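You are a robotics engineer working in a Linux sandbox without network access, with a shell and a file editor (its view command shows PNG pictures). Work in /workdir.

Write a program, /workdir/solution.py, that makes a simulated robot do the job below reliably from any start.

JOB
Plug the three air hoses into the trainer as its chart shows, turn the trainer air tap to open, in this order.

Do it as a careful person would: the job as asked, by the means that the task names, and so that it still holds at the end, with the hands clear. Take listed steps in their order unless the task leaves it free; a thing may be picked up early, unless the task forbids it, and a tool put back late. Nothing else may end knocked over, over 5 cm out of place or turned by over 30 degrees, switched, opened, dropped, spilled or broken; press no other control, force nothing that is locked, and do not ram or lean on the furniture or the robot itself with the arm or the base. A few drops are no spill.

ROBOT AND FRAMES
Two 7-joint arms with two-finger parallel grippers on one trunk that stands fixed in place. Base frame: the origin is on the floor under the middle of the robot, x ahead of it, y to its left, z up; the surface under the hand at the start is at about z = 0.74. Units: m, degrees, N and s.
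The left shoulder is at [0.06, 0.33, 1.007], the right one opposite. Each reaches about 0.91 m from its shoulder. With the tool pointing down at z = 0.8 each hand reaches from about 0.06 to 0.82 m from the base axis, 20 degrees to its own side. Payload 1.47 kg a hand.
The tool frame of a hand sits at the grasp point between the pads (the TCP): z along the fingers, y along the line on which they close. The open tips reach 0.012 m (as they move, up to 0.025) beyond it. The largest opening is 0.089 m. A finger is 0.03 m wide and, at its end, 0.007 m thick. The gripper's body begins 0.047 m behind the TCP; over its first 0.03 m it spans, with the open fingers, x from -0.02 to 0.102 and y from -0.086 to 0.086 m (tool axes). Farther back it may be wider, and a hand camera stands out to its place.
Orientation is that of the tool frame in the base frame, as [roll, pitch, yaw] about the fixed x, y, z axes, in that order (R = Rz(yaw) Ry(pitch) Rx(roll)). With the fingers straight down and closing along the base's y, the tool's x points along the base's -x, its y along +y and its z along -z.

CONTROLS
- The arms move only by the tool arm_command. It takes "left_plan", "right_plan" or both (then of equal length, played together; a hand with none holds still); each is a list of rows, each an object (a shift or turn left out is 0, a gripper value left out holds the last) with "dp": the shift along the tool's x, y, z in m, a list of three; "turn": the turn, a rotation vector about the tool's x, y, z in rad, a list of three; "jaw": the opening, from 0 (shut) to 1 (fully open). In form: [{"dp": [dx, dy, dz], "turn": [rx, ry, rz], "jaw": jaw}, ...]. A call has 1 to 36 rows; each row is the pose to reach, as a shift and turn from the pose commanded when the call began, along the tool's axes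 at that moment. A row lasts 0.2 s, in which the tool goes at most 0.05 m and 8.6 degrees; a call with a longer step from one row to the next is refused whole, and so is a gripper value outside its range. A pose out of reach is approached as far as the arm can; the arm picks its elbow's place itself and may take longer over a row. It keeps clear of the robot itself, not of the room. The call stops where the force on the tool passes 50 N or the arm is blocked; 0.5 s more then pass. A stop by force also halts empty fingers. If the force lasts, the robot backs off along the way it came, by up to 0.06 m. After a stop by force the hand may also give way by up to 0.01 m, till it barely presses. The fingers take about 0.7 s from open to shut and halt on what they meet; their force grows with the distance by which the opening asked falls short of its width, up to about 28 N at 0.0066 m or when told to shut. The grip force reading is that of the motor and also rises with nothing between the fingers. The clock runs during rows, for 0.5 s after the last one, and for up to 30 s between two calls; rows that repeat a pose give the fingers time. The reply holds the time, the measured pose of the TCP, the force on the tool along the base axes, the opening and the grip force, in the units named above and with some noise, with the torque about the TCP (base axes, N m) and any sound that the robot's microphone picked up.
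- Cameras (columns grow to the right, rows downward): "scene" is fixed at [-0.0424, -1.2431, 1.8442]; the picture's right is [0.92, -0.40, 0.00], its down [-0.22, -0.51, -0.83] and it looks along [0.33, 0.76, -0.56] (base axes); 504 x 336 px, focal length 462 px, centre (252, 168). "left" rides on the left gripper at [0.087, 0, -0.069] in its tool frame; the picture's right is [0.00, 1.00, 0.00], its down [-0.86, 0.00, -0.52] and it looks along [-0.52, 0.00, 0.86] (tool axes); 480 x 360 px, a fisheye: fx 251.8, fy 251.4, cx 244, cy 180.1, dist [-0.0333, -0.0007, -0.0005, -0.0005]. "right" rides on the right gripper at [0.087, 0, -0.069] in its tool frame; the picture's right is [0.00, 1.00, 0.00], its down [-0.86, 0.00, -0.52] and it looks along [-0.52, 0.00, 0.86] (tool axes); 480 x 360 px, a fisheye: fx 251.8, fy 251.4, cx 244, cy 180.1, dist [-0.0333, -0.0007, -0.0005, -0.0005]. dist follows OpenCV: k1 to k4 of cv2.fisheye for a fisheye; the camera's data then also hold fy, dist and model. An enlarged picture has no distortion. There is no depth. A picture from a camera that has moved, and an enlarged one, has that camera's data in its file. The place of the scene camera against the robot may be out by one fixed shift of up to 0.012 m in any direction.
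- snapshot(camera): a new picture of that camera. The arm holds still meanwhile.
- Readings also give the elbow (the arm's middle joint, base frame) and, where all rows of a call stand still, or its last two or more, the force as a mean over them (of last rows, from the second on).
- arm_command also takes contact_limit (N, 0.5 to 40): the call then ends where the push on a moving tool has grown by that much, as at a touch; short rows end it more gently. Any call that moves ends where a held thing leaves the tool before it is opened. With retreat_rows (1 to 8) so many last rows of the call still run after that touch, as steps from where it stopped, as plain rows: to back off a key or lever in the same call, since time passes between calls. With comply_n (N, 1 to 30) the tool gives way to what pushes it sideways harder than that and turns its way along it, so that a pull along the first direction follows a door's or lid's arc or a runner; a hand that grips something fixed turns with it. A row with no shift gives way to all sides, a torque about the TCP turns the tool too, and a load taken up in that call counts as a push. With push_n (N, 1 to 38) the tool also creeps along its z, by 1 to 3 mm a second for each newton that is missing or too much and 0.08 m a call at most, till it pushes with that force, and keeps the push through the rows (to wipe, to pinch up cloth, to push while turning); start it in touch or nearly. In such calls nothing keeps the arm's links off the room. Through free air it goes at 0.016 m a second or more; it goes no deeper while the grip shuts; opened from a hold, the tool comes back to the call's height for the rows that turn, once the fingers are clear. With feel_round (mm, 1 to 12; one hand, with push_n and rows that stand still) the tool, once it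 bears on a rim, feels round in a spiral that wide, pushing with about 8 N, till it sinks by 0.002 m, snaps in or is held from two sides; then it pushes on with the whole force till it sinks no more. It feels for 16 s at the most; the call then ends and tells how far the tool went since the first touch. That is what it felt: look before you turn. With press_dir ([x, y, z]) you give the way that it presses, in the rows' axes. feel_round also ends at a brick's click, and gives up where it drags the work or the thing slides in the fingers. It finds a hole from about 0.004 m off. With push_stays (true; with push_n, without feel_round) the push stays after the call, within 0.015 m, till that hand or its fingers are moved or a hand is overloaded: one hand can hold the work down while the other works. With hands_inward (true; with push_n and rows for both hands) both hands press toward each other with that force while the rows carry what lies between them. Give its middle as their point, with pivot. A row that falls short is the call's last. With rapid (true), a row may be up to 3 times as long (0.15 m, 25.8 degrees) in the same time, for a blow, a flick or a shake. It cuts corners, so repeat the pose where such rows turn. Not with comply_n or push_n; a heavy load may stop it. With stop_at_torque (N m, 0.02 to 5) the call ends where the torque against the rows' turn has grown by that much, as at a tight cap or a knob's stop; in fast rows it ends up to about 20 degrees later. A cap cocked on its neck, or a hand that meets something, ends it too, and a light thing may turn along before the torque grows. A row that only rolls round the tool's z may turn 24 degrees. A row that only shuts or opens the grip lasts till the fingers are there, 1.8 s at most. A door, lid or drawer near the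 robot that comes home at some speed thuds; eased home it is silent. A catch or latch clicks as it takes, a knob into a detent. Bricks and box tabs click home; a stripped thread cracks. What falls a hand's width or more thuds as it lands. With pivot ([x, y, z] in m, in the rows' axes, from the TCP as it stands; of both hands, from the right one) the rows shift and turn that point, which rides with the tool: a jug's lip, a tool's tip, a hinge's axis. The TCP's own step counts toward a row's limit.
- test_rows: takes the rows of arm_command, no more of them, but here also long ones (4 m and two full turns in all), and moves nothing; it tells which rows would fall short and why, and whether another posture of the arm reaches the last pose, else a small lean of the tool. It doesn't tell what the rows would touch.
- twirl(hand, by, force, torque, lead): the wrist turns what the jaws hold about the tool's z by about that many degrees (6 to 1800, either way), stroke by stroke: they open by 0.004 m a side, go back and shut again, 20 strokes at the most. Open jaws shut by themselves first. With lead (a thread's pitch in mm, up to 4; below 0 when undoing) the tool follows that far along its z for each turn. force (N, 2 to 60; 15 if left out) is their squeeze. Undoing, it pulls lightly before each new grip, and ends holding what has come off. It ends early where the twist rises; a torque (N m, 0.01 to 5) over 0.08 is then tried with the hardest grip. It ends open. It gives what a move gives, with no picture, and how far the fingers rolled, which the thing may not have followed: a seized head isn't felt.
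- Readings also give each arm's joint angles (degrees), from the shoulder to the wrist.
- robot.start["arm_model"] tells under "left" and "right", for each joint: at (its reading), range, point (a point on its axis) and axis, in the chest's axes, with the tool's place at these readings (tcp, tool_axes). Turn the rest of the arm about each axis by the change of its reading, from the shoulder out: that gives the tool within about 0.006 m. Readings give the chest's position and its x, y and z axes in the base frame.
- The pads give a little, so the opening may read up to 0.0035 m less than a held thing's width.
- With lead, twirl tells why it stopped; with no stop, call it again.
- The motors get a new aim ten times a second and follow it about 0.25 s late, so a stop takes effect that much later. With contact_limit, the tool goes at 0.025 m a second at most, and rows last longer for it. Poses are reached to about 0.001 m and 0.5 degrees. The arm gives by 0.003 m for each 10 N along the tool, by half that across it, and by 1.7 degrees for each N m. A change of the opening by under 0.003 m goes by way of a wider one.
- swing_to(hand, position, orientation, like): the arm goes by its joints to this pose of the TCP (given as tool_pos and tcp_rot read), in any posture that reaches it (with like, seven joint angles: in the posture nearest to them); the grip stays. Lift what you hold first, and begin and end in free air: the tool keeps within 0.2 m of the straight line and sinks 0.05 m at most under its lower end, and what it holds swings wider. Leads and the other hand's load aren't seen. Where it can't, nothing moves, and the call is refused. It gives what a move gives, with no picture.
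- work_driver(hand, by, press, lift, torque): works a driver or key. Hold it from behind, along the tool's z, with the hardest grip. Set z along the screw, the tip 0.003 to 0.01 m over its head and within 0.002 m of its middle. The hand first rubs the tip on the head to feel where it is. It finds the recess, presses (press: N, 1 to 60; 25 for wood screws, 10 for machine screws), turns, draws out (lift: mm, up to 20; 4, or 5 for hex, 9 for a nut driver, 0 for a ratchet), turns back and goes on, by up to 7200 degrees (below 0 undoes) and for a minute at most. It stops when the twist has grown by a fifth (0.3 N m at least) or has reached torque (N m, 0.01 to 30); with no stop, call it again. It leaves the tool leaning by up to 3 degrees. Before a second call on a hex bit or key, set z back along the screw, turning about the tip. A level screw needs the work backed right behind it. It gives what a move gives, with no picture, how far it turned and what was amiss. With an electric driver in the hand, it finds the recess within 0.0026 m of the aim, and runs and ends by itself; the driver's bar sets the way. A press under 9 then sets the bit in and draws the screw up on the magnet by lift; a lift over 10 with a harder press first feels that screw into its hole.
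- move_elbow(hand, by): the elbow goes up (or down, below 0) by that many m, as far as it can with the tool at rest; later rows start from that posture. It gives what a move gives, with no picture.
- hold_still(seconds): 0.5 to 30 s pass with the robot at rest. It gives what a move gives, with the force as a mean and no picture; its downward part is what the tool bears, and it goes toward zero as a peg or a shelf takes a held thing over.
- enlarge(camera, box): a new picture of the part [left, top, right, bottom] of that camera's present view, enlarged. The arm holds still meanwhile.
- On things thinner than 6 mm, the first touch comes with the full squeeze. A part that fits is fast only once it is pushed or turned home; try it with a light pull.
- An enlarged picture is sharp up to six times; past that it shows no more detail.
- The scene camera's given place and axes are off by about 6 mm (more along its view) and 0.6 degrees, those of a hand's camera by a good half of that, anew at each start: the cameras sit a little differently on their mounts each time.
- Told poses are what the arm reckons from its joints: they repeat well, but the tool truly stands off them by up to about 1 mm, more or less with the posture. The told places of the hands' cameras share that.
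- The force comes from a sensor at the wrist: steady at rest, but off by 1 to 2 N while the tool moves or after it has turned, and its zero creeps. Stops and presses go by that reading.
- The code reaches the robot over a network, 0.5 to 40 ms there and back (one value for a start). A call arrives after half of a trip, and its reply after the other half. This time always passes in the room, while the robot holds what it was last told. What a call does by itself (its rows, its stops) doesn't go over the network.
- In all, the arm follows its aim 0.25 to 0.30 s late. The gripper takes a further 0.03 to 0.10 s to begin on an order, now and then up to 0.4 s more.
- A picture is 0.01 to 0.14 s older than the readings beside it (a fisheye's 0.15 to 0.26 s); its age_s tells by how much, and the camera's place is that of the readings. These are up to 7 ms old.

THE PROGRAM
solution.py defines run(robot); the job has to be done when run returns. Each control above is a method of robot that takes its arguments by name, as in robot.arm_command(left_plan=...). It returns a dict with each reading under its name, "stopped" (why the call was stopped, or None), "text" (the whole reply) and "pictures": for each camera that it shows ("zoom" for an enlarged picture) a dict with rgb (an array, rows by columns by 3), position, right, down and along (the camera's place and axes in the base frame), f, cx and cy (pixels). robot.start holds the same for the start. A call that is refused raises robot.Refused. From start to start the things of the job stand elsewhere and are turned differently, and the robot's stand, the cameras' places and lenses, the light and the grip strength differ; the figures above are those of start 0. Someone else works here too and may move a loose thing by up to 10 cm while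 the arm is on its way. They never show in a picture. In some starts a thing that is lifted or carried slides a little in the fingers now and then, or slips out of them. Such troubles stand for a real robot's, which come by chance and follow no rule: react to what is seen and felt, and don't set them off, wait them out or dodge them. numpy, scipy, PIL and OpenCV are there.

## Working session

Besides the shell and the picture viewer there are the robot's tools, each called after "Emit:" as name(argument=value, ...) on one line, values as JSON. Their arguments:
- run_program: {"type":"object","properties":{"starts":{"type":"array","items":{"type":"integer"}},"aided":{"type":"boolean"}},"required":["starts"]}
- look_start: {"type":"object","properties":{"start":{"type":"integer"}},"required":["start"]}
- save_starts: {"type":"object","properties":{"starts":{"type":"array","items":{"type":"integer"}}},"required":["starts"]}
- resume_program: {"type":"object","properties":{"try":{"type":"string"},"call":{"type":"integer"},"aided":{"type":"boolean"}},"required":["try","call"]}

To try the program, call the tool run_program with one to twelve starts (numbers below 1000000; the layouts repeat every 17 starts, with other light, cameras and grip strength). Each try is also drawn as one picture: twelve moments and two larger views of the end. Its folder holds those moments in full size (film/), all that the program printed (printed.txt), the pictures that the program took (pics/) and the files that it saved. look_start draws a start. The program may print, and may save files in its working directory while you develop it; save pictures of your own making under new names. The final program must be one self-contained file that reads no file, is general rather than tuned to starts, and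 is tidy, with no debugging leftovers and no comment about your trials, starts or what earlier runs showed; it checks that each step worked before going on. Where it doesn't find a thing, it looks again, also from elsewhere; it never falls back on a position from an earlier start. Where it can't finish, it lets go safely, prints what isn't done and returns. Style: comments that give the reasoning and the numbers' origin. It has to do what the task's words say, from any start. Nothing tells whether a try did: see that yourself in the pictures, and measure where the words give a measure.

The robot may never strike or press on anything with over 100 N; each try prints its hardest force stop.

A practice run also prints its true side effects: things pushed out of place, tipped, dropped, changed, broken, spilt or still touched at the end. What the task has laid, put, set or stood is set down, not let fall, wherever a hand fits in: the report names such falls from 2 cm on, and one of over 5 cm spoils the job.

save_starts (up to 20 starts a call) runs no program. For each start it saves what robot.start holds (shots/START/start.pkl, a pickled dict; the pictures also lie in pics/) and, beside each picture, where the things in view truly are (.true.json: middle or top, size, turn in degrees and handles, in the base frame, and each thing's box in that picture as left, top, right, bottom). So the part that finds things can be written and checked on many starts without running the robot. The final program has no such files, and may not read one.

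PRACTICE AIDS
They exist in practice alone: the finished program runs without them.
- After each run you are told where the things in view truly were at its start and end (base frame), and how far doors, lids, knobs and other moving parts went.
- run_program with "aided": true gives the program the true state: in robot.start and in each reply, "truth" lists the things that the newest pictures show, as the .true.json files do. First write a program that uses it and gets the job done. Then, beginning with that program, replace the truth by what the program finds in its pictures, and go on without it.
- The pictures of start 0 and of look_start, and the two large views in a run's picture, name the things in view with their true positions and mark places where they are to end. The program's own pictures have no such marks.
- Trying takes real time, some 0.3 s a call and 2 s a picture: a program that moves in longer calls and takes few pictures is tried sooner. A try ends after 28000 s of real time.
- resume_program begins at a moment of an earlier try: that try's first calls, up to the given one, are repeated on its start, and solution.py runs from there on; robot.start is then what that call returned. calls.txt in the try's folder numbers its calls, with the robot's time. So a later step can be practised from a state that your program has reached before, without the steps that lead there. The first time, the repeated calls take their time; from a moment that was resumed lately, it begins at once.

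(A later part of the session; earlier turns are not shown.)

View /workdir/v/a.png

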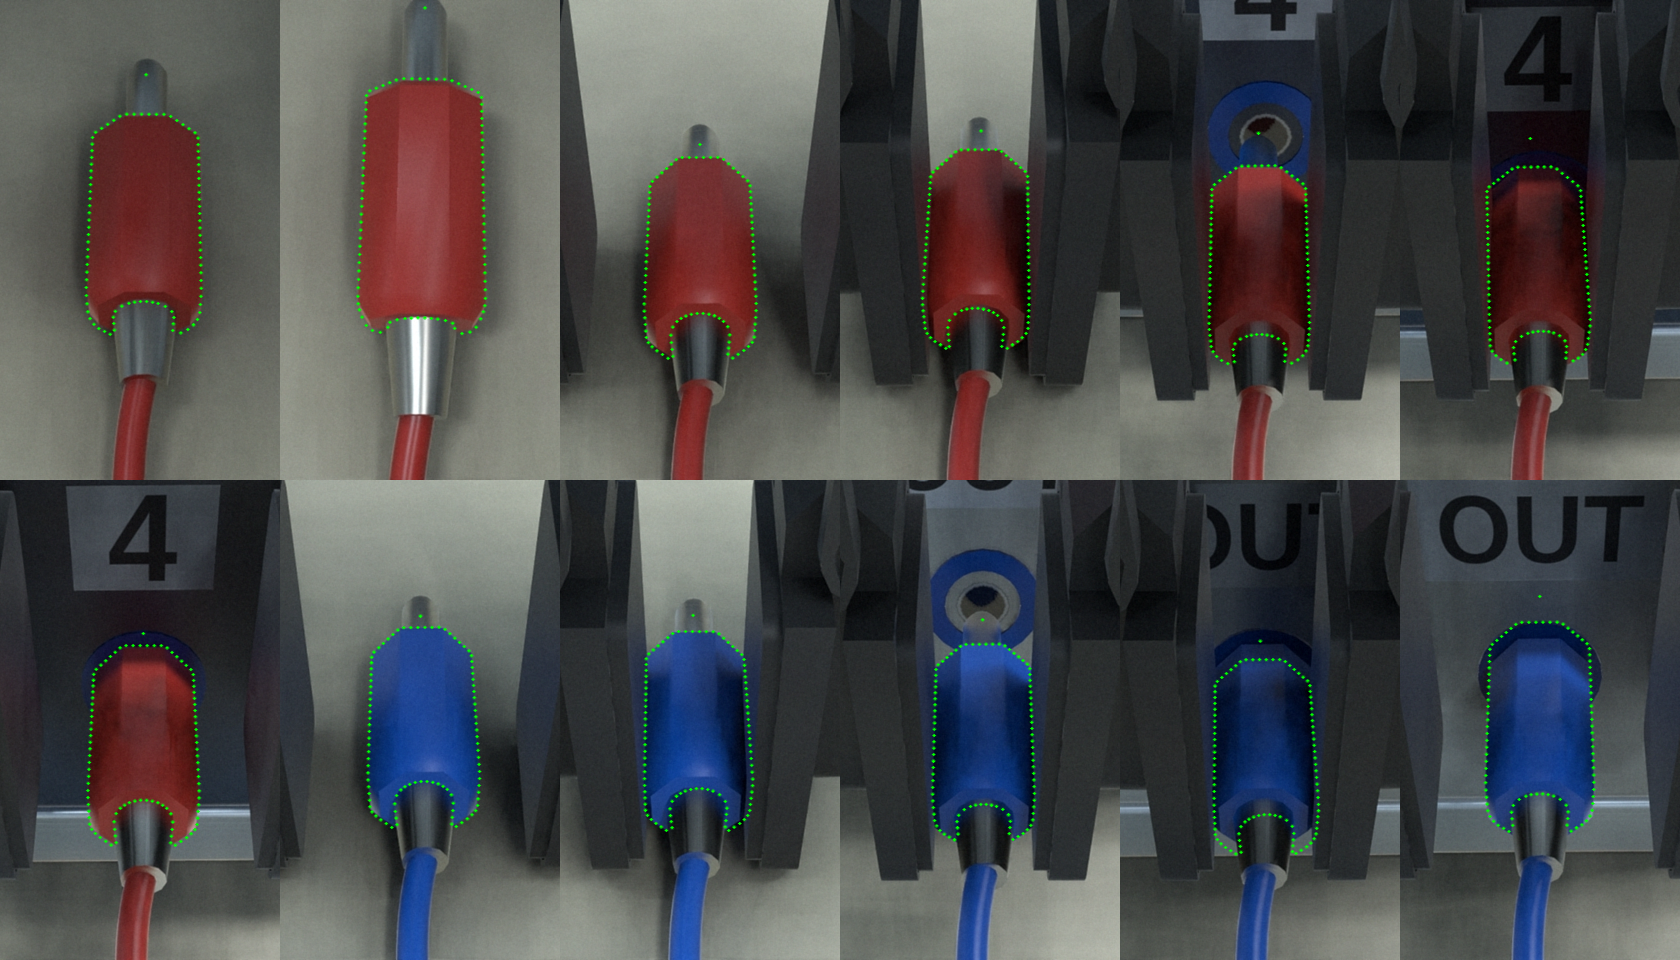

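```bash
cd /workdir && ls -la && cat src/p1.py
```

```text
total 76
drwxr-xr-x  8 agent agent 4096 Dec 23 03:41 .
drwxr-xr-x 22 root  root  4096 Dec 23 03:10 ..
-rw-r--r--  1 agent agent 1543 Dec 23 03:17 ba0.py
-rw-r--r--  1 agent agent 1349 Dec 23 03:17 ba1.py
-rw-r--r--  1 agent agent 3663 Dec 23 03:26 lib0.py
-rw-r--r--  1 agent agent  573 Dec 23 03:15 mont.py
-rw-r--r--  1 agent agent 1902 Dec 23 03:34 ov.py
drwxr-xr-x  2 agent agent 4096 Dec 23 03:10 pics
drwxr-xr-x  7 agent agent 4096 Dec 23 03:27 runs
drwxr-xr-x 19 agent agent 4096 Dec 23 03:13 shots
-rw-r--r--  1 agent agent 6326 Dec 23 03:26 solution.py
drwxr-xr-x  2 agent agent 4096 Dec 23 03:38 src
drwxr-xr-x  3 agent agent 4096 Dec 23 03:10 start0
-rw-r--r--  1 agent agent  470 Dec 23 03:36 t.py
-rw-r--r--  1 agent agent 2098 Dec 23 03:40 t1.py
-rw-r--r--  1 agent agent  543 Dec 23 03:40 t2.py
-rw-r--r--  1 agent agent 2452 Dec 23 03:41 t3.py
drwxr-xr-x  2 agent agent 4096 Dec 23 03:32 v
"""Plug the three air hoses into the trainer as its chart shows, then open the air tap.

The trainer is found by its six blue port rings, which, together with the fingertips,
also calibrate both hand cameras. Each hose is taken by both plugs at once, so that it
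falls into a loop and no loose end is shoved about. A plug is measured on the table,
again in the fingers and once more in its port. The tap is turned last.

Units are metres, degrees and newtons. Every frame here has x ahead, y left and z up:
  hand     origin between the fingertips, fingers along -z, camera behind (at -x)
  plug     origin on the front face of its coloured body, metal stem along +x
  trainer  origin on the table under the valve's middle port, x into the front face
  camera   x along the view, y to the picture's right, z to its bottom
"""
import itertools

import cv2
import numpy as np
from scipy import ndimage
from scipy.optimize import least_squares
from scipy.spatial import cKDTree
from scipy.spatial.transform import Rotation

# ---- The robot, from its description -------------------------------------------------
TABLE_Z = 0.74                      # first guess only; the port rings give the real height
SHOULDER = np.array([0.06, 0.33])   # the left one; the right one is mirrored
MAX_OPENING = 0.089
TIP_BEYOND_TCP = 0.025              # holds for openings of up to about 0.04
TOOL_AXES = np.diag([-1.0, 1.0, -1.0])      # the tool's axes in the hand frame
FINGER_HALF_WIDTH = 0.016
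FINGER_THICKNESS = 0.007

# ---- The trainer, measured in calibrated pictures (trainer frame) ---------------------
PORT_NAMES = ("OUT", "4", "1", "2", "A", "B")       # left to right, as on the chart
PORTS = np.array([[0.0, y, 0.042] for y in (0.168, 0.055, 0.0, -0.055, -0.155, -0.255)])
RING_RADII = (0.006, 0.0095)
TAP_TOP = np.array([0.040, 0.205, 0.100])           # middle of the red bar's top face
TAP_SIZE = np.array([0.040, 0.010, 0.012])
TRAINER_BOXES = np.array([                          # lowest and highest corner
    [[-0.003, -0.297, 0.0], [0.090, 0.272, 0.014]],     # base plate
    [[0.000, 0.135, 0.0], [0.064, 0.255, 0.076]],       # supply
    [[-0.006, 0.198, 0.02], [0.000, 0.242, 0.066]],     # its gauge
    [[0.020, 0.185, 0.0], [0.060, 0.225, 0.101]],       # its tap
    [[0.000, -0.085, 0.0], [0.064, 0.085, 0.076]],      # valve
    [[0.028, -0.065, 0.0], [0.056, 0.065, 0.096]],      # its button and silencers
    [[0.000, -0.280, 0.0], [0.064, -0.130, 0.076]],     # cylinder block
    [[0.024, -0.300, 0.0], [0.058, -0.130, 0.110]],     # cylinder and rod
])

# ---- The hoses, measured in the same way (plug frame) --------------------------------
COLOURS = ("red", "yellow", "blue")
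HOSE_LENGTH = 0.43                  # between the two ferrules
PLUG_HALF = 0.0074                  # the body is an octagon, 14.8 mm across its flats
BODY_LENGTH = 0.028
STEM_LENGTH = 0.014
FERRULE_END = -0.038
#GRIP#

# ======================================================================================
# Geometry
# ======================================================================================
class Pose:
    """A place and three turns: yaw about z, tilt (nose up), lean (top to the right)."""

    def __init__(self, pos, yaw=0.0, tilt=0.0, lean=0.0):
        self.pos = np.array(pos, float)
        self.yaw, self.tilt, self.lean = yaw, tilt, lean
        self.values = np.r_[self.pos, yaw, tilt, lean]
        self.rot = Rotation.from_euler("ZYX", [yaw, -tilt, lean], degrees=True).as_matrix()

    @staticmethod
    def of(values):
        return Pose(values[:3], *values[3:])

    @staticmethod
    def from_matrix(pos, rot, near_yaw=0.0):
        yaw, pitch, lean = Rotation.from_matrix(rot).as_euler("ZYX", degrees=True)
        return Pose(pos, wrapped(yaw, near_yaw), -pitch, lean)

    def out(self, points):
        """Points of this frame, given in the outer one."""
        return np.asarray(points) @ self.rot.T + self.pos

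    def into(self, points):
        """Points of the outer frame, given in this one."""
        return (np.asarray(points) - self.pos) @ self.rot

    def __matmul__(self, other):
        return Pose.from_matrix(self.out(other.pos), self.rot @ other.rot, self.yaw + other.yaw)

    def inverse(self):
        return Pose.from_matrix(-self.pos @ self.rot, self.rot.T, -self.yaw)

    def ahead(self, distance):
        return self @ Pose([distance, 0, 0])

    def at_height(self, z):
        return Pose([*self.pos[:2], z], self.yaw, self.tilt, self.lean)


def wrapped(angle, near=0.0):
    """The same direction, within half a turn of another angle."""
    return (angle - near + 180.0) % 360.0 - 180.0 + near


def grid(xs, ys, z):
    x, y = np.meshgrid(xs, ys, indexing="ij")
    return np.stack([x, y, np.full_like(x, z, dtype=float)], axis=-1)


def box_corners(low, high):
    return np.array(list(itertools.product(*zip(low, high))))


def lathe(profile, sides):
    """Corners of a faceted solid round the x axis, from (x, radius) pairs; a flat is on top."""
    angles = (np.arange(sides) + 0.5) * 2 * np.pi / sides
    return np.array([[x, r * np.cos(a), r * np.sin(a)] for x, r in profile for a in angles])


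PLUG_BODY = lathe([(0, 0.008), (0.002 - BODY_LENGTH, 0.008), (-BODY_LENGTH, 0.0068)], 8)
PLUG_FERRULE = lathe([(-BODY_LENGTH, 0.004), (FERRULE_END, 0.003)], 16)
PLUG_STEM = lathe([(0, 0.003), (STEM_LENGTH, 0.003)], 16)


# ======================================================================================
# Seeing
# ======================================================================================
class View:
    """A hand camera's picture. Its place is reckoned from the hand's reading and the
    calibrated mount, so what it shows is in the very frame in which that hand moves."""

    def __init__(self, picture, hand):
        self.lens = picture
        self.hand = hand
        self.hand_pose = hand.pose
        self.rgb = cv2.GaussianBlur((picture["rgb"] * hand.balance).astype(np.float32), (0, 0), 0.7)

    @property
    def camera(self):
        return self.hand_pose @ self.hand.mount

    def project(self, points, mount=None):
        camera = self.camera if mount is None else self.hand_pose @ mount
        return lens_pixels(self.lens, camera.into(points))

    def scale(self, point):
        """Pixels per metre at a point."""
        return self.lens["f"] / self.camera.into(point)[0]

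    def on_plane(self, pixel, point, normal):
        """Where the ray of a pixel of an enlarged picture meets a plane."""
        camera, lens = self.camera, self.lens
        ray = camera.rot @ [lens["f"], pixel[0] - lens["cx"], pixel[1] - lens["cy"]]
        return camera.pos + ray * np.dot(point - camera.pos, normal) / np.dot(ray, normal)

    def purity(self, colour):
        """About 0.75 on a hose of this colour, in light or shade, and under 0.25 on the table."""
        r, g, b = cv2.split(self.rgb)
        high, low = {"red": (r, np.maximum(g, b)), "yellow": (np.minimum(r, g), b),
                     "blue": (b, r)}[colour]
        return (high - low) / (high + 12.0)     # the 12 keeps grain in the dark from counting


def lens_pixels(lens, points):
    """Pixels of points given in the camera frame."""
    depth, across = points[..., :1], points[..., 1:]
    if lens.get("model") == "fisheye":
        radius = np.linalg.norm(across, axis=-1, keepdims=True) + 1e-9
        angle = np.arctan2(radius, depth)
        flat = across / radius * angle * np.polyval([*lens["dist"][::-1], 1.0], angle ** 2)
    else:
        flat = across / np.maximum(depth, 1e-3)
    return flat * [lens["f"], lens.get("fy", lens["f"])] + [lens["cx"], lens["cy"]]


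def sample(image, pixels, mode="constant"):
    return ndimage.map_coordinates(image, [pixels[..., 1], pixels[..., 0]], order=1, mode=mode)


def silhouette(view, pose, corners, spacing=0.001):
    """Outline of a convex solid: points in its own frame, outward normals in the picture."""
    pixels = view.project(pose.out(corners))
    order = cv2.convexHull(pixels.astype(np.float32), returnPoints=False).ravel()
    points, normals = [], []
    for a, b in zip(order, np.roll(order, -1)):
        side = pixels[b] - pixels[a]
        length = np.linalg.norm(side)
        count = round(length / (spacing * view.scale(pose.pos)))
        for k in range(count):
            points.append(corners[a] + (corners[b] - corners[a]) * (k + 0.5) / count)
            normals.append([side[1] / length, -side[0] / length])
    return np.reshape(points, (-1, 3)), np.reshape(normals, (-1, 2))


def covered(view, pose, corners, points, margin):
    """Which points appear inside a convex solid's outline, by at least a margin."""
    hull = cv2.convexHull(view.project(pose.out(corners)).astype(np.float32))
    inside = [cv2.pointPolygonTest(hull, tuple(p), True) for p in view.project(pose.out(points))]
    return np.array(inside) > margin * view.scale(pose.pos)


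def edge_offsets(image, pixels, normals, reach):
    """How far along each normal the image falls most steeply, and a weight for that edge."""
    steps = np.arange(-reach - 1, reach + 1.01, 0.25)
    profiles = sample(image, pixels[:, None] + normals[:, None] * steps[:, None], "nearest")
    fall = -ndimage.gaussian_filter1d(profiles, 4, axis=1, order=1, mode="nearest")
    strength = fall.max(axis=1)
    return steps[fall.argmax(axis=1)], np.clip(strength / (np.median(strength) + 1e-9), 0, 1)


def rough_shift(image, pixels, normals, reach, band):
    """The shift of an outline that leaves the image high just inside it and low just outside."""
    steps = np.arange(-reach, reach + 1e-6, band / 2)
    shifts = grid(steps, steps, 0).reshape(-1, 1, 3)[..., :2]
    soft = cv2.GaussianBlur(image, (0, 0), band / 2)
    contrast = (sample(soft, pixels + shifts - band * normals, "nearest")
                - sample(soft, pixels + shifts + band * normals, "nearest"))
    # The root makes many weak edges count for more than a few strong ones.
    return shifts[np.cbrt(contrast).mean(axis=1).argmax(), 0]


def match_outline(image, pixels, normals, reach, band):
    """The shift in pixels that lays an outline on the image's edges, or None if none does."""
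    shift = rough_shift(image, pixels, normals, reach, band)
    offsets, weights = edge_offsets(image, pixels + shift, normals, 1.5 * band)
    # The third unknown lets the outline swell, as blur and a wrong distance make it do.
    terms = np.c_[normals, np.ones(len(normals))]
    found = least_squares(lambda x: weights * (terms @ x - offsets), np.zeros(3), loss="cauchy").x
    agree = np.abs(terms @ found - offsets) < max(1.0, 0.3 * band)
    return shift + found[:2] if agree.mean() > 0.6 else None


def blueness(view):
    """Sets the port rings off from the grey blocks and from the duller navy valve alike."""
    return view.rgb[..., 2] - view.rgb[..., :2].mean(axis=-1)


def find_trainer(view):
    """The trainer's pose to a few millimetres, from the row of rings in one picture, or None."""
    cell = 0.002
    places = grid(np.arange(0.3, 0.85, cell), np.arange(-0.6, 0.6, cell), TABLE_Z + PORTS[0, 2])
    image = blueness(view)
    middle = sample(image, view.project(places))
    contrasts = []
    for spoke in lathe([(0, np.mean(RING_RADII))], 12):
        beyond = sample(image, view.project(places + 1.7 * spoke))
        contrasts.append(sample(image, view.project(places + spoke)) - np.maximum(beyond, middle))
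    # A ring stands out nearly all the way round, which no hose or plug does.
    rings = ndimage.maximum_filter(np.sort(contrasts, axis=0)[2].clip(0), 3)
    rings = ndimage.gaussian_filter(np.sqrt(rings), 1.0)
    best_total, best = 0.0, None
    for yaw in np.arange(-25, 25.1, 0.5):
        cells = Pose([0, 0, 0], yaw).out(PORTS)[:, :2] / cell
        votes = np.array([ndimage.shift(rings, -c, order=0) for c in cells])
        i, j = np.unravel_index(votes.sum(axis=0).argmax(), rings.shape)
        if votes[:, i, j].sum() > best_total:
            best_total = votes[:, i, j].sum()
            # Four rings of the unevenly spaced row fix which is which.
            enough = np.sum(votes[:, i, j] > max(1.8, 0.4 * votes[:, i, j].max())) >= 4
            best = Pose([*places[i, j, :2], TABLE_Z], yaw) if enough else None
    return best


def find_ring(view, port, reach):
    """The pixel of the middle of a port's ring, or None."""
    middle, scale = view.project(port.pos), view.scale(port.pos)
    border = 1.3 * RING_RADII[1] * scale
    if scale < 0 or np.any(middle < border) or np.any(middle > np.array(view.rgb.shape[1::-1]) - border):
        return None
    (inner, inward), (outer, outward) = (
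        silhouette(view, port, lathe([(0, radius)], 24)) for radius in RING_RADII)
    shift = match_outline(blueness(view), view.project(port.out(np.r_[inner, outer])),
                          np.r_[-inward, outward], reach * scale, 0.0012 * scale)
    return None if shift is None else middle + shift


def find_fingertip(view, opening, side, reach):
    """A point on a fingertip (base frame) and the pixel that shows it, or None."""
    # Edges that the camera sees against the table: the finger's outer side and end, then
    # the pad's lower and far edge. The pad ends 1.5 mm short of the tip.
    rear, outer = -FINGER_HALF_WIDTH, FINGER_THICKNESS
    edges = np.array([[[rear, outer, 0.016], [rear, outer, 0.001]],
                      [[rear, outer - 0.0008, 0], [rear, 0.0028, 0]],
                      [[-0.013, 0, 0.0015], [0.013, 0, 0.0015]],
                      [[0.015, 0, 0.004], [0.015, 0, 0.016]]])
    edges = view.hand_pose.out((edges + [0, opening / 2, 0]) * [1, side, 1])
    ends = view.project(edges)
    along = ends[:, 1] - ends[:, 0]
    normals = side * along[:, ::-1] * [-1, 1] / np.linalg.norm(along, axis=1, keepdims=True)
    pixels = np.concatenate([np.linspace(a, b, 10) for a, b in ends])
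    point, scale = edges[1, 0], view.scale(edges[1, 0])
    darkness = -np.sqrt(view.rgb.max(axis=-1))
    shift = match_outline(darkness, pixels, np.repeat(normals, 10, axis=0),
                          reach * scale, 0.0012 * scale)
    return None if shift is None else (point, view.project(point) + shift)


def plug_outline(view, pose):
    """The border of a plug's coloured body, part of which a metal end may hide."""
    points, normals = silhouette(view, pose, PLUG_BODY)
    seen_from = pose.into(view.camera.pos)[0]
    if -BODY_LENGTH < seen_from < 0:
        return points, normals
    metal = PLUG_STEM if seen_from > 0 else PLUG_FERRULE
    cut, cut_normals = silhouette(view, pose, metal)
    shown = ~covered(view, pose, metal, points, -0.0005)
    cutting = covered(view, pose, PLUG_BODY, cut, 0.0005)
    return np.r_[points[shown], cut[cutting]], np.r_[normals[shown], -cut_normals[cutting]]


def fit_plug(views, colour, frame, guess, spread):
    """Fit a plug's pose, given in a frame, to its outline in enlarged pictures.

    spread tells how far each of the six values may be from the guess. Returns the pose
    and the share of the outline that lies on an edge.
    """
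    images = [view.purity(colour) for view in views]
    spread = np.array(spread)

    def posed(change):
        return Pose.of(guess.values + change * spread)

    def misses(change, edges):
        pose = frame @ posed(change)
        return np.concatenate([
            np.sum((view.project(pose.out(points)) - targets) * normals, axis=1) / scale
            for view, scale, points, normals, targets in edges])

    change = np.zeros(6)
    for search, reach in ((0.009, 0.0015), (0, 0.0015), (0, 0.001), (0, 0.001)):
        pose = frame @ posed(change)
        edges, weights = [], []
        for view, image in zip(views, images):
            scale = view.scale(pose.pos)
            points, normals = plug_outline(view, pose)
            pixels = view.project(pose.out(points))
            if search:
                pixels += rough_shift(image, pixels, normals, search * scale, 0.001 * scale)
            offsets, weight = edge_offsets(image, pixels, normals, reach * scale)
            edges.append((view, scale, points, normals, pixels + normals * offsets[:, None]))
            # An edge counts only if it has the plug's colour on its inner side.
            inner = sample(image, edges[-1][-1] - 0.0008 * scale * normals)
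            weights.extend(weight * (inner > 0.3))
        weights = np.array(weights)
        noise = 0.2 * reach
        change = least_squares(lambda c: np.r_[weights * misses(c, edges) / noise, c],
                               change, loss="soft_l1").x
    return posed(change), np.mean((np.abs(misses(change, edges)) < 0.0005) & (weights > 0.2))


def find_bodies(purity, cell):
    """Plug bodies in a top-down map of one colour: (score, middle in cells, yaw), best first."""
    mask = ndimage.binary_closing(purity > 0.38, iterations=2)
    # Only a plug is 9 mm thick; a hose is half of that.
    size = round(0.009 / cell) | 1
    disc = cv2.getStructuringElement(cv2.MORPH_ELLIPSE, (size, size))
    labels, count = ndimage.label(ndimage.binary_opening(mask, disc))
    soft = ndimage.gaussian_filter(purity.clip(0, 0.5), 0.001 / cell)
    body = grid([-0.012, 0.012], [-0.005, 0, 0.005], 0)
    flanks = grid([-0.01, 0, 0.01], [-0.011, 0.011], 0)
    hose = grid(np.arange(-0.042, -0.026, 0.002), [0.0], 0)     # leaves straight, at the back
    yaws = np.arange(-180, 180, 2.0)
    found = []
    for label in range(1, count + 1):
        cells = np.argwhere(labels == label)
        if not 150e-6 < len(cells) * cell ** 2 < 1100e-6:       # 415 mm2 from straight above
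            continue
        middle = cells.mean(axis=0)
        scores = []
        for yaw in yaws:
            turn = Pose([*middle, 0], yaw)
            on_body, on_flanks, on_hose = (
                sample(soft, turn.out(part / cell)[..., 1::-1]).mean() for part in (body, flanks, hose))
            scores.append(on_body - on_flanks + on_hose)
        found.append((max(scores), middle, yaws[np.argmax(scores)]))
    return sorted(found, key=lambda body: -body[0])


def map_hose(view, trainer, colour, filled_ports):
    """What a picture shows of a hose on the table: its loose plugs' poses and its points."""
    cell = 0.001
    # The table top as far as a hose can lie on it, seen from straight above.
    places = grid(np.arange(-0.32, 0.07, cell), np.arange(-0.56, 0.56, cell), PLUG_HALF)
    image = view.purity(colour)
    # The trainer has parts in all three colours, and plugs in their ports aren't loose.
    seated = [(port - [0.031, 0.009, 0.009], port + [0, 0.009, 0.009]) for port in PORTS[filled_ports]]
    for low, high in [*TRAINER_BOXES[1:], *seated]:
        outline = view.project(trainer.out(box_corners(low - 0.002, high + 0.002)))
        cv2.fillConvexPoly(image, cv2.convexHull(outline.clip(-9999, 9999).astype(np.int32)), 0.0)
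    purity = sample(image, view.project(trainer.out(places)))
    plugs = [(trainer @ Pose(places[0, 0] + [*middle * cell, 0], yaw)).ahead(BODY_LENGTH / 2)
             for _, middle, yaw in find_bodies(purity, cell)]
    # From afar a thin hose is paled by blur, so it is told by how it stands out.
    hose = (ndimage.white_tophat(purity, 25) > 0.13) & (purity > 0.2)
    return plugs, trainer.out(places[hose])
```

```bash
cd /workdir && cat lib0.py && echo ------- && cat solution.py | tail -n 150 && echo ------ && cat t1.py t2.py t3.py mont.py
```

```text
import numpy as np, cv2, pickle
from scipy.spatial.transform import Rotation as Rot
DOWN=np.diag([-1.,1,-1])
def tool_rot(yaw=0,tilt=0):
    # tilt>0: fingers point forward
    return Rot.from_euler('z',yaw,degrees=True).as_matrix()@Rot.from_euler('y',-tilt,degrees=True).as_matrix()@DOWN
class Arm:
    def __init__(s,robot,side):
        s.robot=robot;s.side=side;s.read(robot.start);s.p=s.mp.copy();s.R=s.mR.copy()
    def read(s,r):
        s.last=r
        s.mp=np.array(r[s.side+'_tool_pos']);s.mR=Rot.from_euler('xyz',r[s.side+'_tcp_rot'],degrees=True).as_matrix()
        s.F=np.array(r[s.side+'_wrist_force']);s.w=r[s.side+'_width']
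    def rows(s,p,R,jaw=None,step=0.04,ang=8,hold=0):
        dp=s.R.T@(np.array(p)-s.p);rv=Rot.from_matrix(s.R.T@R).as_rotvec()
        n=max(1,int(np.ceil(max(np.linalg.norm(dp)/step,np.degrees(np.linalg.norm(rv))/ang))))
        rows=[dict(dp=(dp*k/n).tolist(),turn=(rv*k/n).tolist()) for k in list(range(1,n+1))+[n]*hold]
        if jaw is not None:
            for r in rows:r['jaw']=jaw
        return rows
    def go(s,p=None,R=None,jaw=None,step=0.04,ang=8,hold=0,**kw):
        p=s.p if p is None else np.array(p,float);R=s.R if R is None else R
        r=s.robot.arm_command(**{s.side+'_plan':s.rows(p,R,jaw,step,ang,hold)},**kw)
        s.read(r)
        if r['stopped'] or 'push_n' in kw or 'comply_n' in kw: s.p=s.mp.copy();s.R=s.mR.copy()
        else: s.p=p.copy();s.R=R.copy()
        print(s.side,'t',r['time'],'goal',p.round(4),'at',s.mp,r[s.side+'_tcp_rot'],'F',s.F,'T',r[s.side+'_torque'],'w',s.w,r[s.side+'_grip_force'],r['stopped'],r[s.side+'_joint angles'])
        return r
CAM_P=np.array([0.087,0,-0.069]);_a=np.arctan2(0.5175,0.8557)
CAM_R=np.array([[0,1,0],[-np.cos(_a),0,-np.sin(_a)],[-np.sin(_a),0,np.cos(_a)]]).T
def fish(c,X):
    r=np.hypot(X[0],X[1]);th=np.arctan2(r,X[2]);k=c['dist']
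    d=th*(1+k[0]*th**2+k[1]*th**4+k[2]*th**6+k[3]*th**8)/max(r,1e-9)
    return np.array([c['cx']+c['f']*d*X[0],c['cy']+c['fy']*d*X[1]])
LOG=[]
def zoom(a,P,half,tag=''):
    c=a.robot.start['pictures'][a.side] if a.side in a.robot.start['pictures'] else dict(f=251.8,fy=251.4,cx=244,cy=180.1,dist=[-0.0333,-0.0007,-0.0005,-0.0005])
    u=fish(c,CAM_R.T@(a.mR.T@(np.array(P)-a.mp)-CAM_P))
    u=np.clip(u,[half,half],[480-half,360-half])
    r=a.robot.enlarge(camera=a.side,box=[int(u[0]-half),int(u[1]-half),int(u[0]+half),int(u[1]+half)])
    pic=r['pictures']['zoom'];pic.update(tag=tag,side=a.side,p=a.mp,R=a.mR,w=a.w,truth=r.get('truth'),q=a.last[a.side+'_joint angles']);LOG.append(pic)
    pickle.dump(LOG,open('log.pkl','wb'))
    return pic
def plugs(tr,col):
    h=[t for t in tr if t['name']==col+' air hose'][0];E=np.array(h['corners'][:2]);out=[]
    for t in tr:
        if t['name']==col+' hose plug':
            c=np.array(t['centre']);d=c-np.array(h['centre'])
            y=np.degrees(np.arctan2(d[1],d[0]));y2=t['yaw']+90+180*round((y-t['yaw']-90)/180);print('TRUE',t['name'],c,y2,t['tilt'],t['foot_top_z'])
            out.append((c,y2))
    return out
def both(L,Rr,pl,Rl,pr,Rrr,n):
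    plan={}
    for a,p,R in [(L,pl,Rl),(Rr,pr,Rrr)]:
        dp=a.R.T@(np.array(p)-a.p);rv=Rot.from_matrix(a.R.T@R).as_rotvec()
        plan[a.side+'_plan']=[dict(dp=(dp*k/n).tolist(),turn=(rv*k/n).tolist()) for k in range(1,n+1)];a.p=np.array(p);a.R=R
    r=L.robot.arm_command(**plan);L.read(r);Rr.read(r);print('both',L.mp,Rr.mp,L.F,Rr.F,L.w,Rr.w,r['stopped'])
def sync(a):a.p=a.mp.copy();a.R=a.mR.copy()
def heard(r):print('HEARD',[l for l in r['text'].split('\n') if not l.startswith(('left_','right_','chest','time','left j','right j'))],[k for k in r if not k.startswith(('left','right'))])
-------
import numpy as np, cv2, pickle
from scipy.spatial.transform import Rotation as Rot
DOWN=np.diag([-1.,1,-1])
def tool_rot(yaw=0,tilt=0):
    # tilt>0: fingers point forward
    return Rot.from_euler('z',yaw,degrees=True).as_matrix()@Rot.from_euler('y',-tilt,degrees=True).as_matrix()@DOWN
class Arm:
    def __init__(s,robot,side):
        s.robot=robot;s.side=side;s.read(robot.start);s.p=s.mp.copy();s.R=s.mR.copy()
    def read(s,r):
        s.last=r
        s.mp=np.array(r[s.side+'_tool_pos']);s.mR=Rot.from_euler('xyz',r[s.side+'_tcp_rot'],degrees=True).as_matrix()
        s.F=np.array(r[s.side+'_wrist_force']);s.w=r[s.side+'_width']
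    def rows(s,p,R,jaw=None,step=0.04,ang=8,hold=0):
        dp=s.R.T@(np.array(p)-s.p);rv=Rot.from_matrix(s.R.T@R).as_rotvec()
        n=max(1,int(np.ceil(max(np.linalg.norm(dp)/step,np.degrees(np.linalg.norm(rv))/ang))))
        rows=[dict(dp=(dp*k/n).tolist(),turn=(rv*k/n).tolist()) for k in list(range(1,n+1))+[n]*hold]
        if jaw is not None:
            for r in rows:r['jaw']=jaw
        return rows
    def go(s,p=None,R=None,jaw=None,step=0.04,ang=8,hold=0,**kw):
        p=s.p if p is None else np.array(p,float);R=s.R if R is None else R
        r=s.robot.arm_command(**{s.side+'_plan':s.rows(p,R,jaw,step,ang,hold)},**kw)
        s.read(r)
        if r['stopped'] or 'push_n' in kw or 'comply_n' in kw: s.p=s.mp.copy();s.R=s.mR.copy()
        else: s.p=p.copy();s.R=R.copy()
        print(s.side,'t',r['time'],'goal',p.round(4),'at',s.mp,r[s.side+'_tcp_rot'],'F',s.F,'T',r[s.side+'_torque'],'w',s.w,r[s.side+'_grip_force'],r['stopped'],r[s.side+'_joint angles'])
        return r
CAM_P=np.array([0.087,0,-0.069]);_a=np.arctan2(0.5175,0.8557)
CAM_R=np.array([[0,1,0],[-np.cos(_a),0,-np.sin(_a)],[-np.sin(_a),0,np.cos(_a)]]).T
def fish(c,X):
    r=np.hypot(X[0],X[1]);th=np.arctan2(r,X[2]);k=c['dist']
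    d=th*(1+k[0]*th**2+k[1]*th**4+k[2]*th**6+k[3]*th**8)/max(r,1e-9)
    return np.array([c['cx']+c['f']*d*X[0],c['cy']+c['fy']*d*X[1]])
LOG=[]
def zoom(a,P,half,tag=''):
    c=a.robot.start['pictures'][a.side] if a.side in a.robot.start['pictures'] else dict(f=251.8,fy=251.4,cx=244,cy=180.1,dist=[-0.0333,-0.0007,-0.0005,-0.0005])
    u=fish(c,CAM_R.T@(a.mR.T@(np.array(P)-a.mp)-CAM_P))
    u=np.clip(u,[half,half],[480-half,360-half])
    r=a.robot.enlarge(camera=a.side,box=[int(u[0]-half),int(u[1]-half),int(u[0]+half),int(u[1]+half)])
    pic=r['pictures']['zoom'];pic.update(tag=tag,side=a.side,p=a.mp,R=a.mR,w=a.w,truth=r.get('truth'),q=a.last[a.side+'_joint angles']);LOG.append(pic)
    pickle.dump(LOG,open('log.pkl','wb'))
    return pic
def plugs(tr,col):
    h=[t for t in tr if t['name']==col+' air hose'][0];E=np.array(h['corners'][:2]);out=[]
    for t in tr:
        if t['name']==col+' hose plug':
            c=np.array(t['centre']);d=c-np.array(h['centre'])
            y=np.degrees(np.arctan2(d[1],d[0]));y2=t['yaw']+90+180*round((y-t['yaw']-90)/180);print('TRUE',t['name'],c,y2,t['tilt'],t['foot_top_z'])
            out.append((c,y2))
    return out
def both(L,Rr,pl,Rl,pr,Rrr,n):
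    plan={}
    for a,p,R in [(L,pl,Rl),(Rr,pr,Rrr)]:
        dp=a.R.T@(np.array(p)-a.p);rv=Rot.from_matrix(a.R.T@R).as_rotvec()
        plan[a.side+'_plan']=[dict(dp=(dp*k/n).tolist(),turn=(rv*k/n).tolist()) for k in range(1,n+1)];a.p=np.array(p);a.R=R
    r=L.robot.arm_command(**plan);L.read(r);Rr.read(r);print('both',L.mp,Rr.mp,L.F,Rr.F,L.w,Rr.w,r['stopped'])
def sync(a):a.p=a.mp.copy();a.R=a.mR.copy()
def heard(r):print('HEARD',[l for l in r['text'].split('\n') if not l.startswith(('left_','right_','chest','time','left j','right j'))],[k for k in r if not k.startswith(('left','right'))])
def run(robot):
    L=Arm(robot,'left');Rr=Arm(robot,'right');F=0.486;Y=0.175
    home={L:[0.35,0.35,1.05],Rr:[0.35,-0.35,1.05]}
    def truth():
        tr=[]
        for c in ['left','right']:tr+=robot.snapshot(camera=c)['truth']
        return tr
    L.go(home[L],tool_rot(20,0))
    a=Rr
    a.go([0.456,-0.213,0.80],tool_rot(0),jaw=0.03)
    a.go([0.456,-0.213,0.775],step=0.002,contact_limit=2)
    r=a.go(a.p+[-0.05,0,0],step=0.005,push_n=3);heard(r)
    a.go(a.p+[0,0,0.05],jaw=0.4);plugs(zoom(a,[0.43,-0.213,0.747],90)['truth'],'red')
    Rr.go(home[Rr],tool_rot(-20,0))
    for col,ys in [('red',(-0.149,-0.359)),('blue',(-0.036,-0.204)),('yellow',(-0.259,-0.459))]:
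        tr=truth();P=sorted(plugs(tr,col),key=lambda p:-p[0][1])
        for a,(c,yaw) in [(L,P[0]),(Rr,P[-1])]:
            sync(a)
            d=np.array([np.cos(np.radians(yaw)),np.sin(np.radians(yaw)),0]);g=c-0.008*d
            a.go([g[0],g[1],0.82],tool_rot(yaw),jaw=0.28)
            a.go([g[0],g[1],0.7698],step=0.005,contact_limit=4)
            zoom(a,c,45,'pre')
            a.go(jaw=0,hold=2)
            zoom(a,c,45,'held')
        both(L,Rr,[*L.p[:2],0.8045],L.R,[*Rr.p[:2],0.8045],Rr.R,4)
        m=Y+np.mean(ys)
        both(L,Rr,[F-0.06,Y+ys[0],0.8045],tool_rot(0),[F-0.09,Y+ys[0]-0.3,0.8045],tool_rot(-30),20)
        robot.snapshot(camera='scene')
        for a,y in [(L,Y+ys[0]-0.001),(Rr,Y+ys[1]-0.001)]:
            a.go([F-0.06,y,0.8045],tool_rot(0),step=0.02,hold=2)
            zoom(a,a.mp+[0.01,0,-0.02],50,'front')
            if col=='red':
              for o in [(0,0),(1,0),(2,0),(3,0),(-1,0),(-2,0),(-3,0),(0,1),(0,2),(0,-1),(0,-2)]:
                sync(a);a.go([F-0.038,y+o[0]/1e3,0.8045+o[1]/1e3],tool_rot(0),step=0.01,hold=1);p0=a.mp
                a.go(a.p+[0.011,0,0],step=0.001,contact_limit=4)
                print('PROBE',o,(p0-[F,y,0.8045])*1000,(a.mp-[F,y,0.8045])*1000,a.F)
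            sync(a);a.go([F-0.038,y+(0.003 if col=='blue' else 0),0.8045],tool_rot(0),step=0.01,hold=2)
            zoom(a,a.mp+[0.01,0,-0.02],50,'front')
            kw=dict(feel_round=4) if col=='blue' else {}
            try: r=a.go(hold=12,push_n=18,press_dir=[-1,0,0],**kw);heard(r)
            except robot.Refused as e:
                print('REFUSED',e);r=a.go(hold=12,push_n=18,press_dir=[-1,0,0],feel_round=3);heard(r)
            zoom(a,a.mp+[0.01,0,-0.02],50,'in')
            r=a.go(a.p-[0.012,0,0],step=0.001,contact_limit=6);heard(r)
            a.go(jaw=0.3,hold=2)
            zoom(a,a.mp+[0.01,0,-0.02],50,'rel')
            a.go(a.p+[-0.005,0,0.08])
            a.go(home[a],tool_rot(20 if a is L else -20))
        robot.snapshot(camera='scene')
------
import sys,pickle,json,time;sys.path.insert(0,'src')
from p1 import *
np.set_printoptions(precision=4,suppress=True,linewidth=170)
class H:pass
def mk(pic,p,R,mount=None,bal=1):
    h=H();h.pose=Pose.from_matrix(p+R@[0,0,0.025],R@TOOL_AXES);h.balance=bal
    h.mount=mount or Pose([-0.087,0,0.094],0,-58.84,0);return View(pic,h)
if __name__=='__main__':
  MS=[]
  for i in range(17):
    s=pickle.load(open(f'shots/{i}/start.pkl','rb'))
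    th={}
    for c in ['left','right','scene']:
        for t in json.load(open(f'shots/{i}/pics/000_{c}.true.json'))['things']: th[(t['name'],tuple(t['centre']))]=t
    tap=[k[1] for k in th if 'tap' in k[0]][0];T=Pose([tap[0]-0.04,tap[1]-0.205,0.74])
    for side in ['left','right']:
        a=(s['pictures'][side],np.array(s[side+'_tool_pos']),Rotation.from_euler('xyz',s[side+'_tcp_rot'],degrees=True).as_matrix())
        v=mk(*a);t0=time.time();tr=None;t1=time.time()
        px=v.project(T.out(grid(np.arange(-0.15,-0.02,0.01),np.arange(-0.2,0.2,0.01),0)));tc=np.array([np.median(sample(v.rgb[...,k],px)) for k in range(3)])
        v=mk(*a,bal=tc[0]*np.array([1,0.95,0.85])/tc)
        o=[];M=np.zeros((392,1122,3),np.uint8);MS.append(M)
        for col in COLOURS:
            P,pts=map_hose(v,T,col,[]);q=(T.into(pts)[:,:2]*1000+[320,560]).round().astype(int);M[q[:,0],q[:,1]]=dict(red=(255,0,0),yellow=(255,255,0),blue=(0,128,255))[col];tt=[t for k,t in th.items() if k[0]==col+' hose plug']
            for p in P:
                c=p.ahead(-0.012).pos;t=min(tt,key=lambda t:np.linalg.norm(c-t['centre']));ty=t['yaw']+(90 if t['centre'][1]>0.05 else -90)
                o.append(f"{col[0]}{np.linalg.norm(c-t['centre'])*1000:.0f}/{wrapped(p.yaw-ty):.0f}")
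        (lambda *a:print(*a) if len(o)!=6 or any(abs(int(x.split('/')[1]))>15 for x in o) else 0)(i,side[0],None if tr is None else ((tr.pos-T.pos)[:2]*1000).round(),tc.round(),*o,f'{t1-t0:.1f} {time.time()-t1:.1f}')
  from PIL import Image
  Image.fromarray(np.vstack([np.hstack([m[::-1,::-1] for m in MS[r*4:r*4+4]]) for r in range(8)])).resize((1496,1045),Image.LANCZOS).save('v/a.png')
from t1 import *
from PIL import Image
L=pickle.load(open('runs/003_start0/log.pkl','rb'))
T=Pose([0.536,0.07,0.74])
for p in L:
    v=mk(p,p['p'],p['R'])
    if p['tag']=='ring':
        tr=find_trainer(v);print(None if tr is None else tr.values,[ None if (u:=find_ring(v,T@Pose(q),0.008)) is None else (u-v.project(T.out(q))).round(1) for q in PORTS])
    if p['tag']=='finger' and 0.01<p['w']<0.07:
        print(p['w'],[None if (r:=find_fingertip(v,p['w'],s,0.012)) is None else (r[1]-v.project(r[0]))/v.scale(r[0])*1000 for s in (1,-1)])
from t1 import *
from PIL import Image
L=pickle.load(open('runs/003_start0/log.pkl','rb'))
T=Pose([0.536,0.07,0.74]);O=[]
for p in L:
    v=mk(p,p['p'],p['R'])
    if p['tag']=='ring':
        O+=[(v,j,u) for j,q in enumerate(PORTS) if (u:=find_ring(v,T@Pose(q),0.008)) is not None]
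m0=O[0][0].hand.mount.values
for free in (1,0):
    f=lambda x:np.concatenate([v.project(Pose.of(T.values[:4]+x[6:]*free).out(PORTS[j]),Pose.of(m0+x[:6]))-u for v,j,u in O])
    s=least_squares(f,np.zeros(10),x_scale=[.001]*3+[1]*3+[.001]*3+[1]);print(s.x,s.fun.std())
M=Pose.of(m0+s.x[:6])
for p in L:
    v=mk(p,p['p'],p['R'],M)
    if p['tag']=='finger' and 0.01<p['w']<0.04:
        print(p['w'],[None if (r:=find_fingertip(v,p['w'],s,0.012)) is None else (r[1]-v.project(r[0]))/v.scale(r[0])*1000 for s in (1,-1)])
        rear,outer=-0.016,0.007;dz=0.00075 if p['w']>0.03 else 0
        edges = np.array([[[rear, outer, 0.016], [rear, outer, 0.001]],[[rear, outer - 0.0008, 0], [rear, 0.0028, 0]],[[-0.013, 0, 0.0015], [0.013, 0, 0.0015]],[[0.015, 0, 0.004], [0.015, 0, 0.016]]])
        for side in (1,-1):
            e=v.hand_pose.out((edges+[0,p['w']/2,dz])*[1,side,1]);ends=v.project(e);al=ends[:,1]-ends[:,0];n=side*al[:,::-1]*[-1,1]/np.linalg.norm(al,axis=1,keepdims=True)
            px=np.concatenate([np.linspace(a,b,10) for a,b in ends]);o,w=edge_offsets(-v.rgb.max(-1),px,np.repeat(n,10,0),12)
            print(np.median(o.reshape(4,10),1)/v.scale(e[1,0])*1000)
def show(v,pose):
    im=v.lens['rgb'].copy();pts,n=plug_outline(v,pose)
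    for u in v.project(pose.out(np.r_[pts,[[0.014,0,0]]])):cv2.circle(im,tuple((u*16).astype(int)),16,(0,255,0),-1,cv2.LINE_AA,4)
    return im[::-1,::-1][:,100:380]
V=[mk(p,p['p'],p['R'],M) for p in L if p['tag']=='plug'];I=Pose([0,0,0]);ims=[]
for idx in ([0,1],[0,2],[0,4],[2,3],[0,1,2,3,4]):
    t0=time.time();q,sc=fit_plug([V[i] for i in idx],'red',I,Pose([0.482,0.361,0.7474],85),[0.01,0.01,0.003,10,5,0]);print(idx,q.values,sc,time.time()-t0)
ims+=[show(V[i],q) for i in (0,1)]
for p in pickle.load(open('runs/004_start0/log.pkl','rb'))[:15]:
    if p['side']=='left':
        v=mk(p,p['p'],p['R'],M);col='red' if len(ims)<7 else 'blue'
        q,sc=fit_plug([v],col,v.hand_pose,Pose([0.02,0,0.003]),[0.004,0.001,0.004,2,8,2]);print(p['tag'],q.values,(v.hand_pose@q).values,round(sc,2));ims.append(show(v,v.hand_pose@q))
Image.fromarray(np.vstack([np.hstack(ims[:6]),np.hstack(ims[6:12])])).save('v/a.png')
import sys,numpy as np
from PIL import Image,ImageDraw
# usage: mont.py out cols size rot files...
out,cols,size,rot=sys.argv[1],int(sys.argv[2]),int(sys.argv[3]),int(sys.argv[4]);fs=sys.argv[5:]
ims=[Image.open(f).convert('RGB').rotate(rot) for f in fs]
ims=[i.resize((size,int(size*i.height/i.width)),Image.LANCZOS) for i in ims]
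h=max(i.height for i in ims);rows=-(-len(ims)//cols)
M=Image.new('RGB',(cols*size,rows*h))
for k,i in enumerate(ims):
    ImageDraw.Draw(i).text((2,2),fs[k].split('/')[-1],fill=(255,0,255));M.paste(i,((k%cols)*size,(k//cols)*h))
M.save(out)
```

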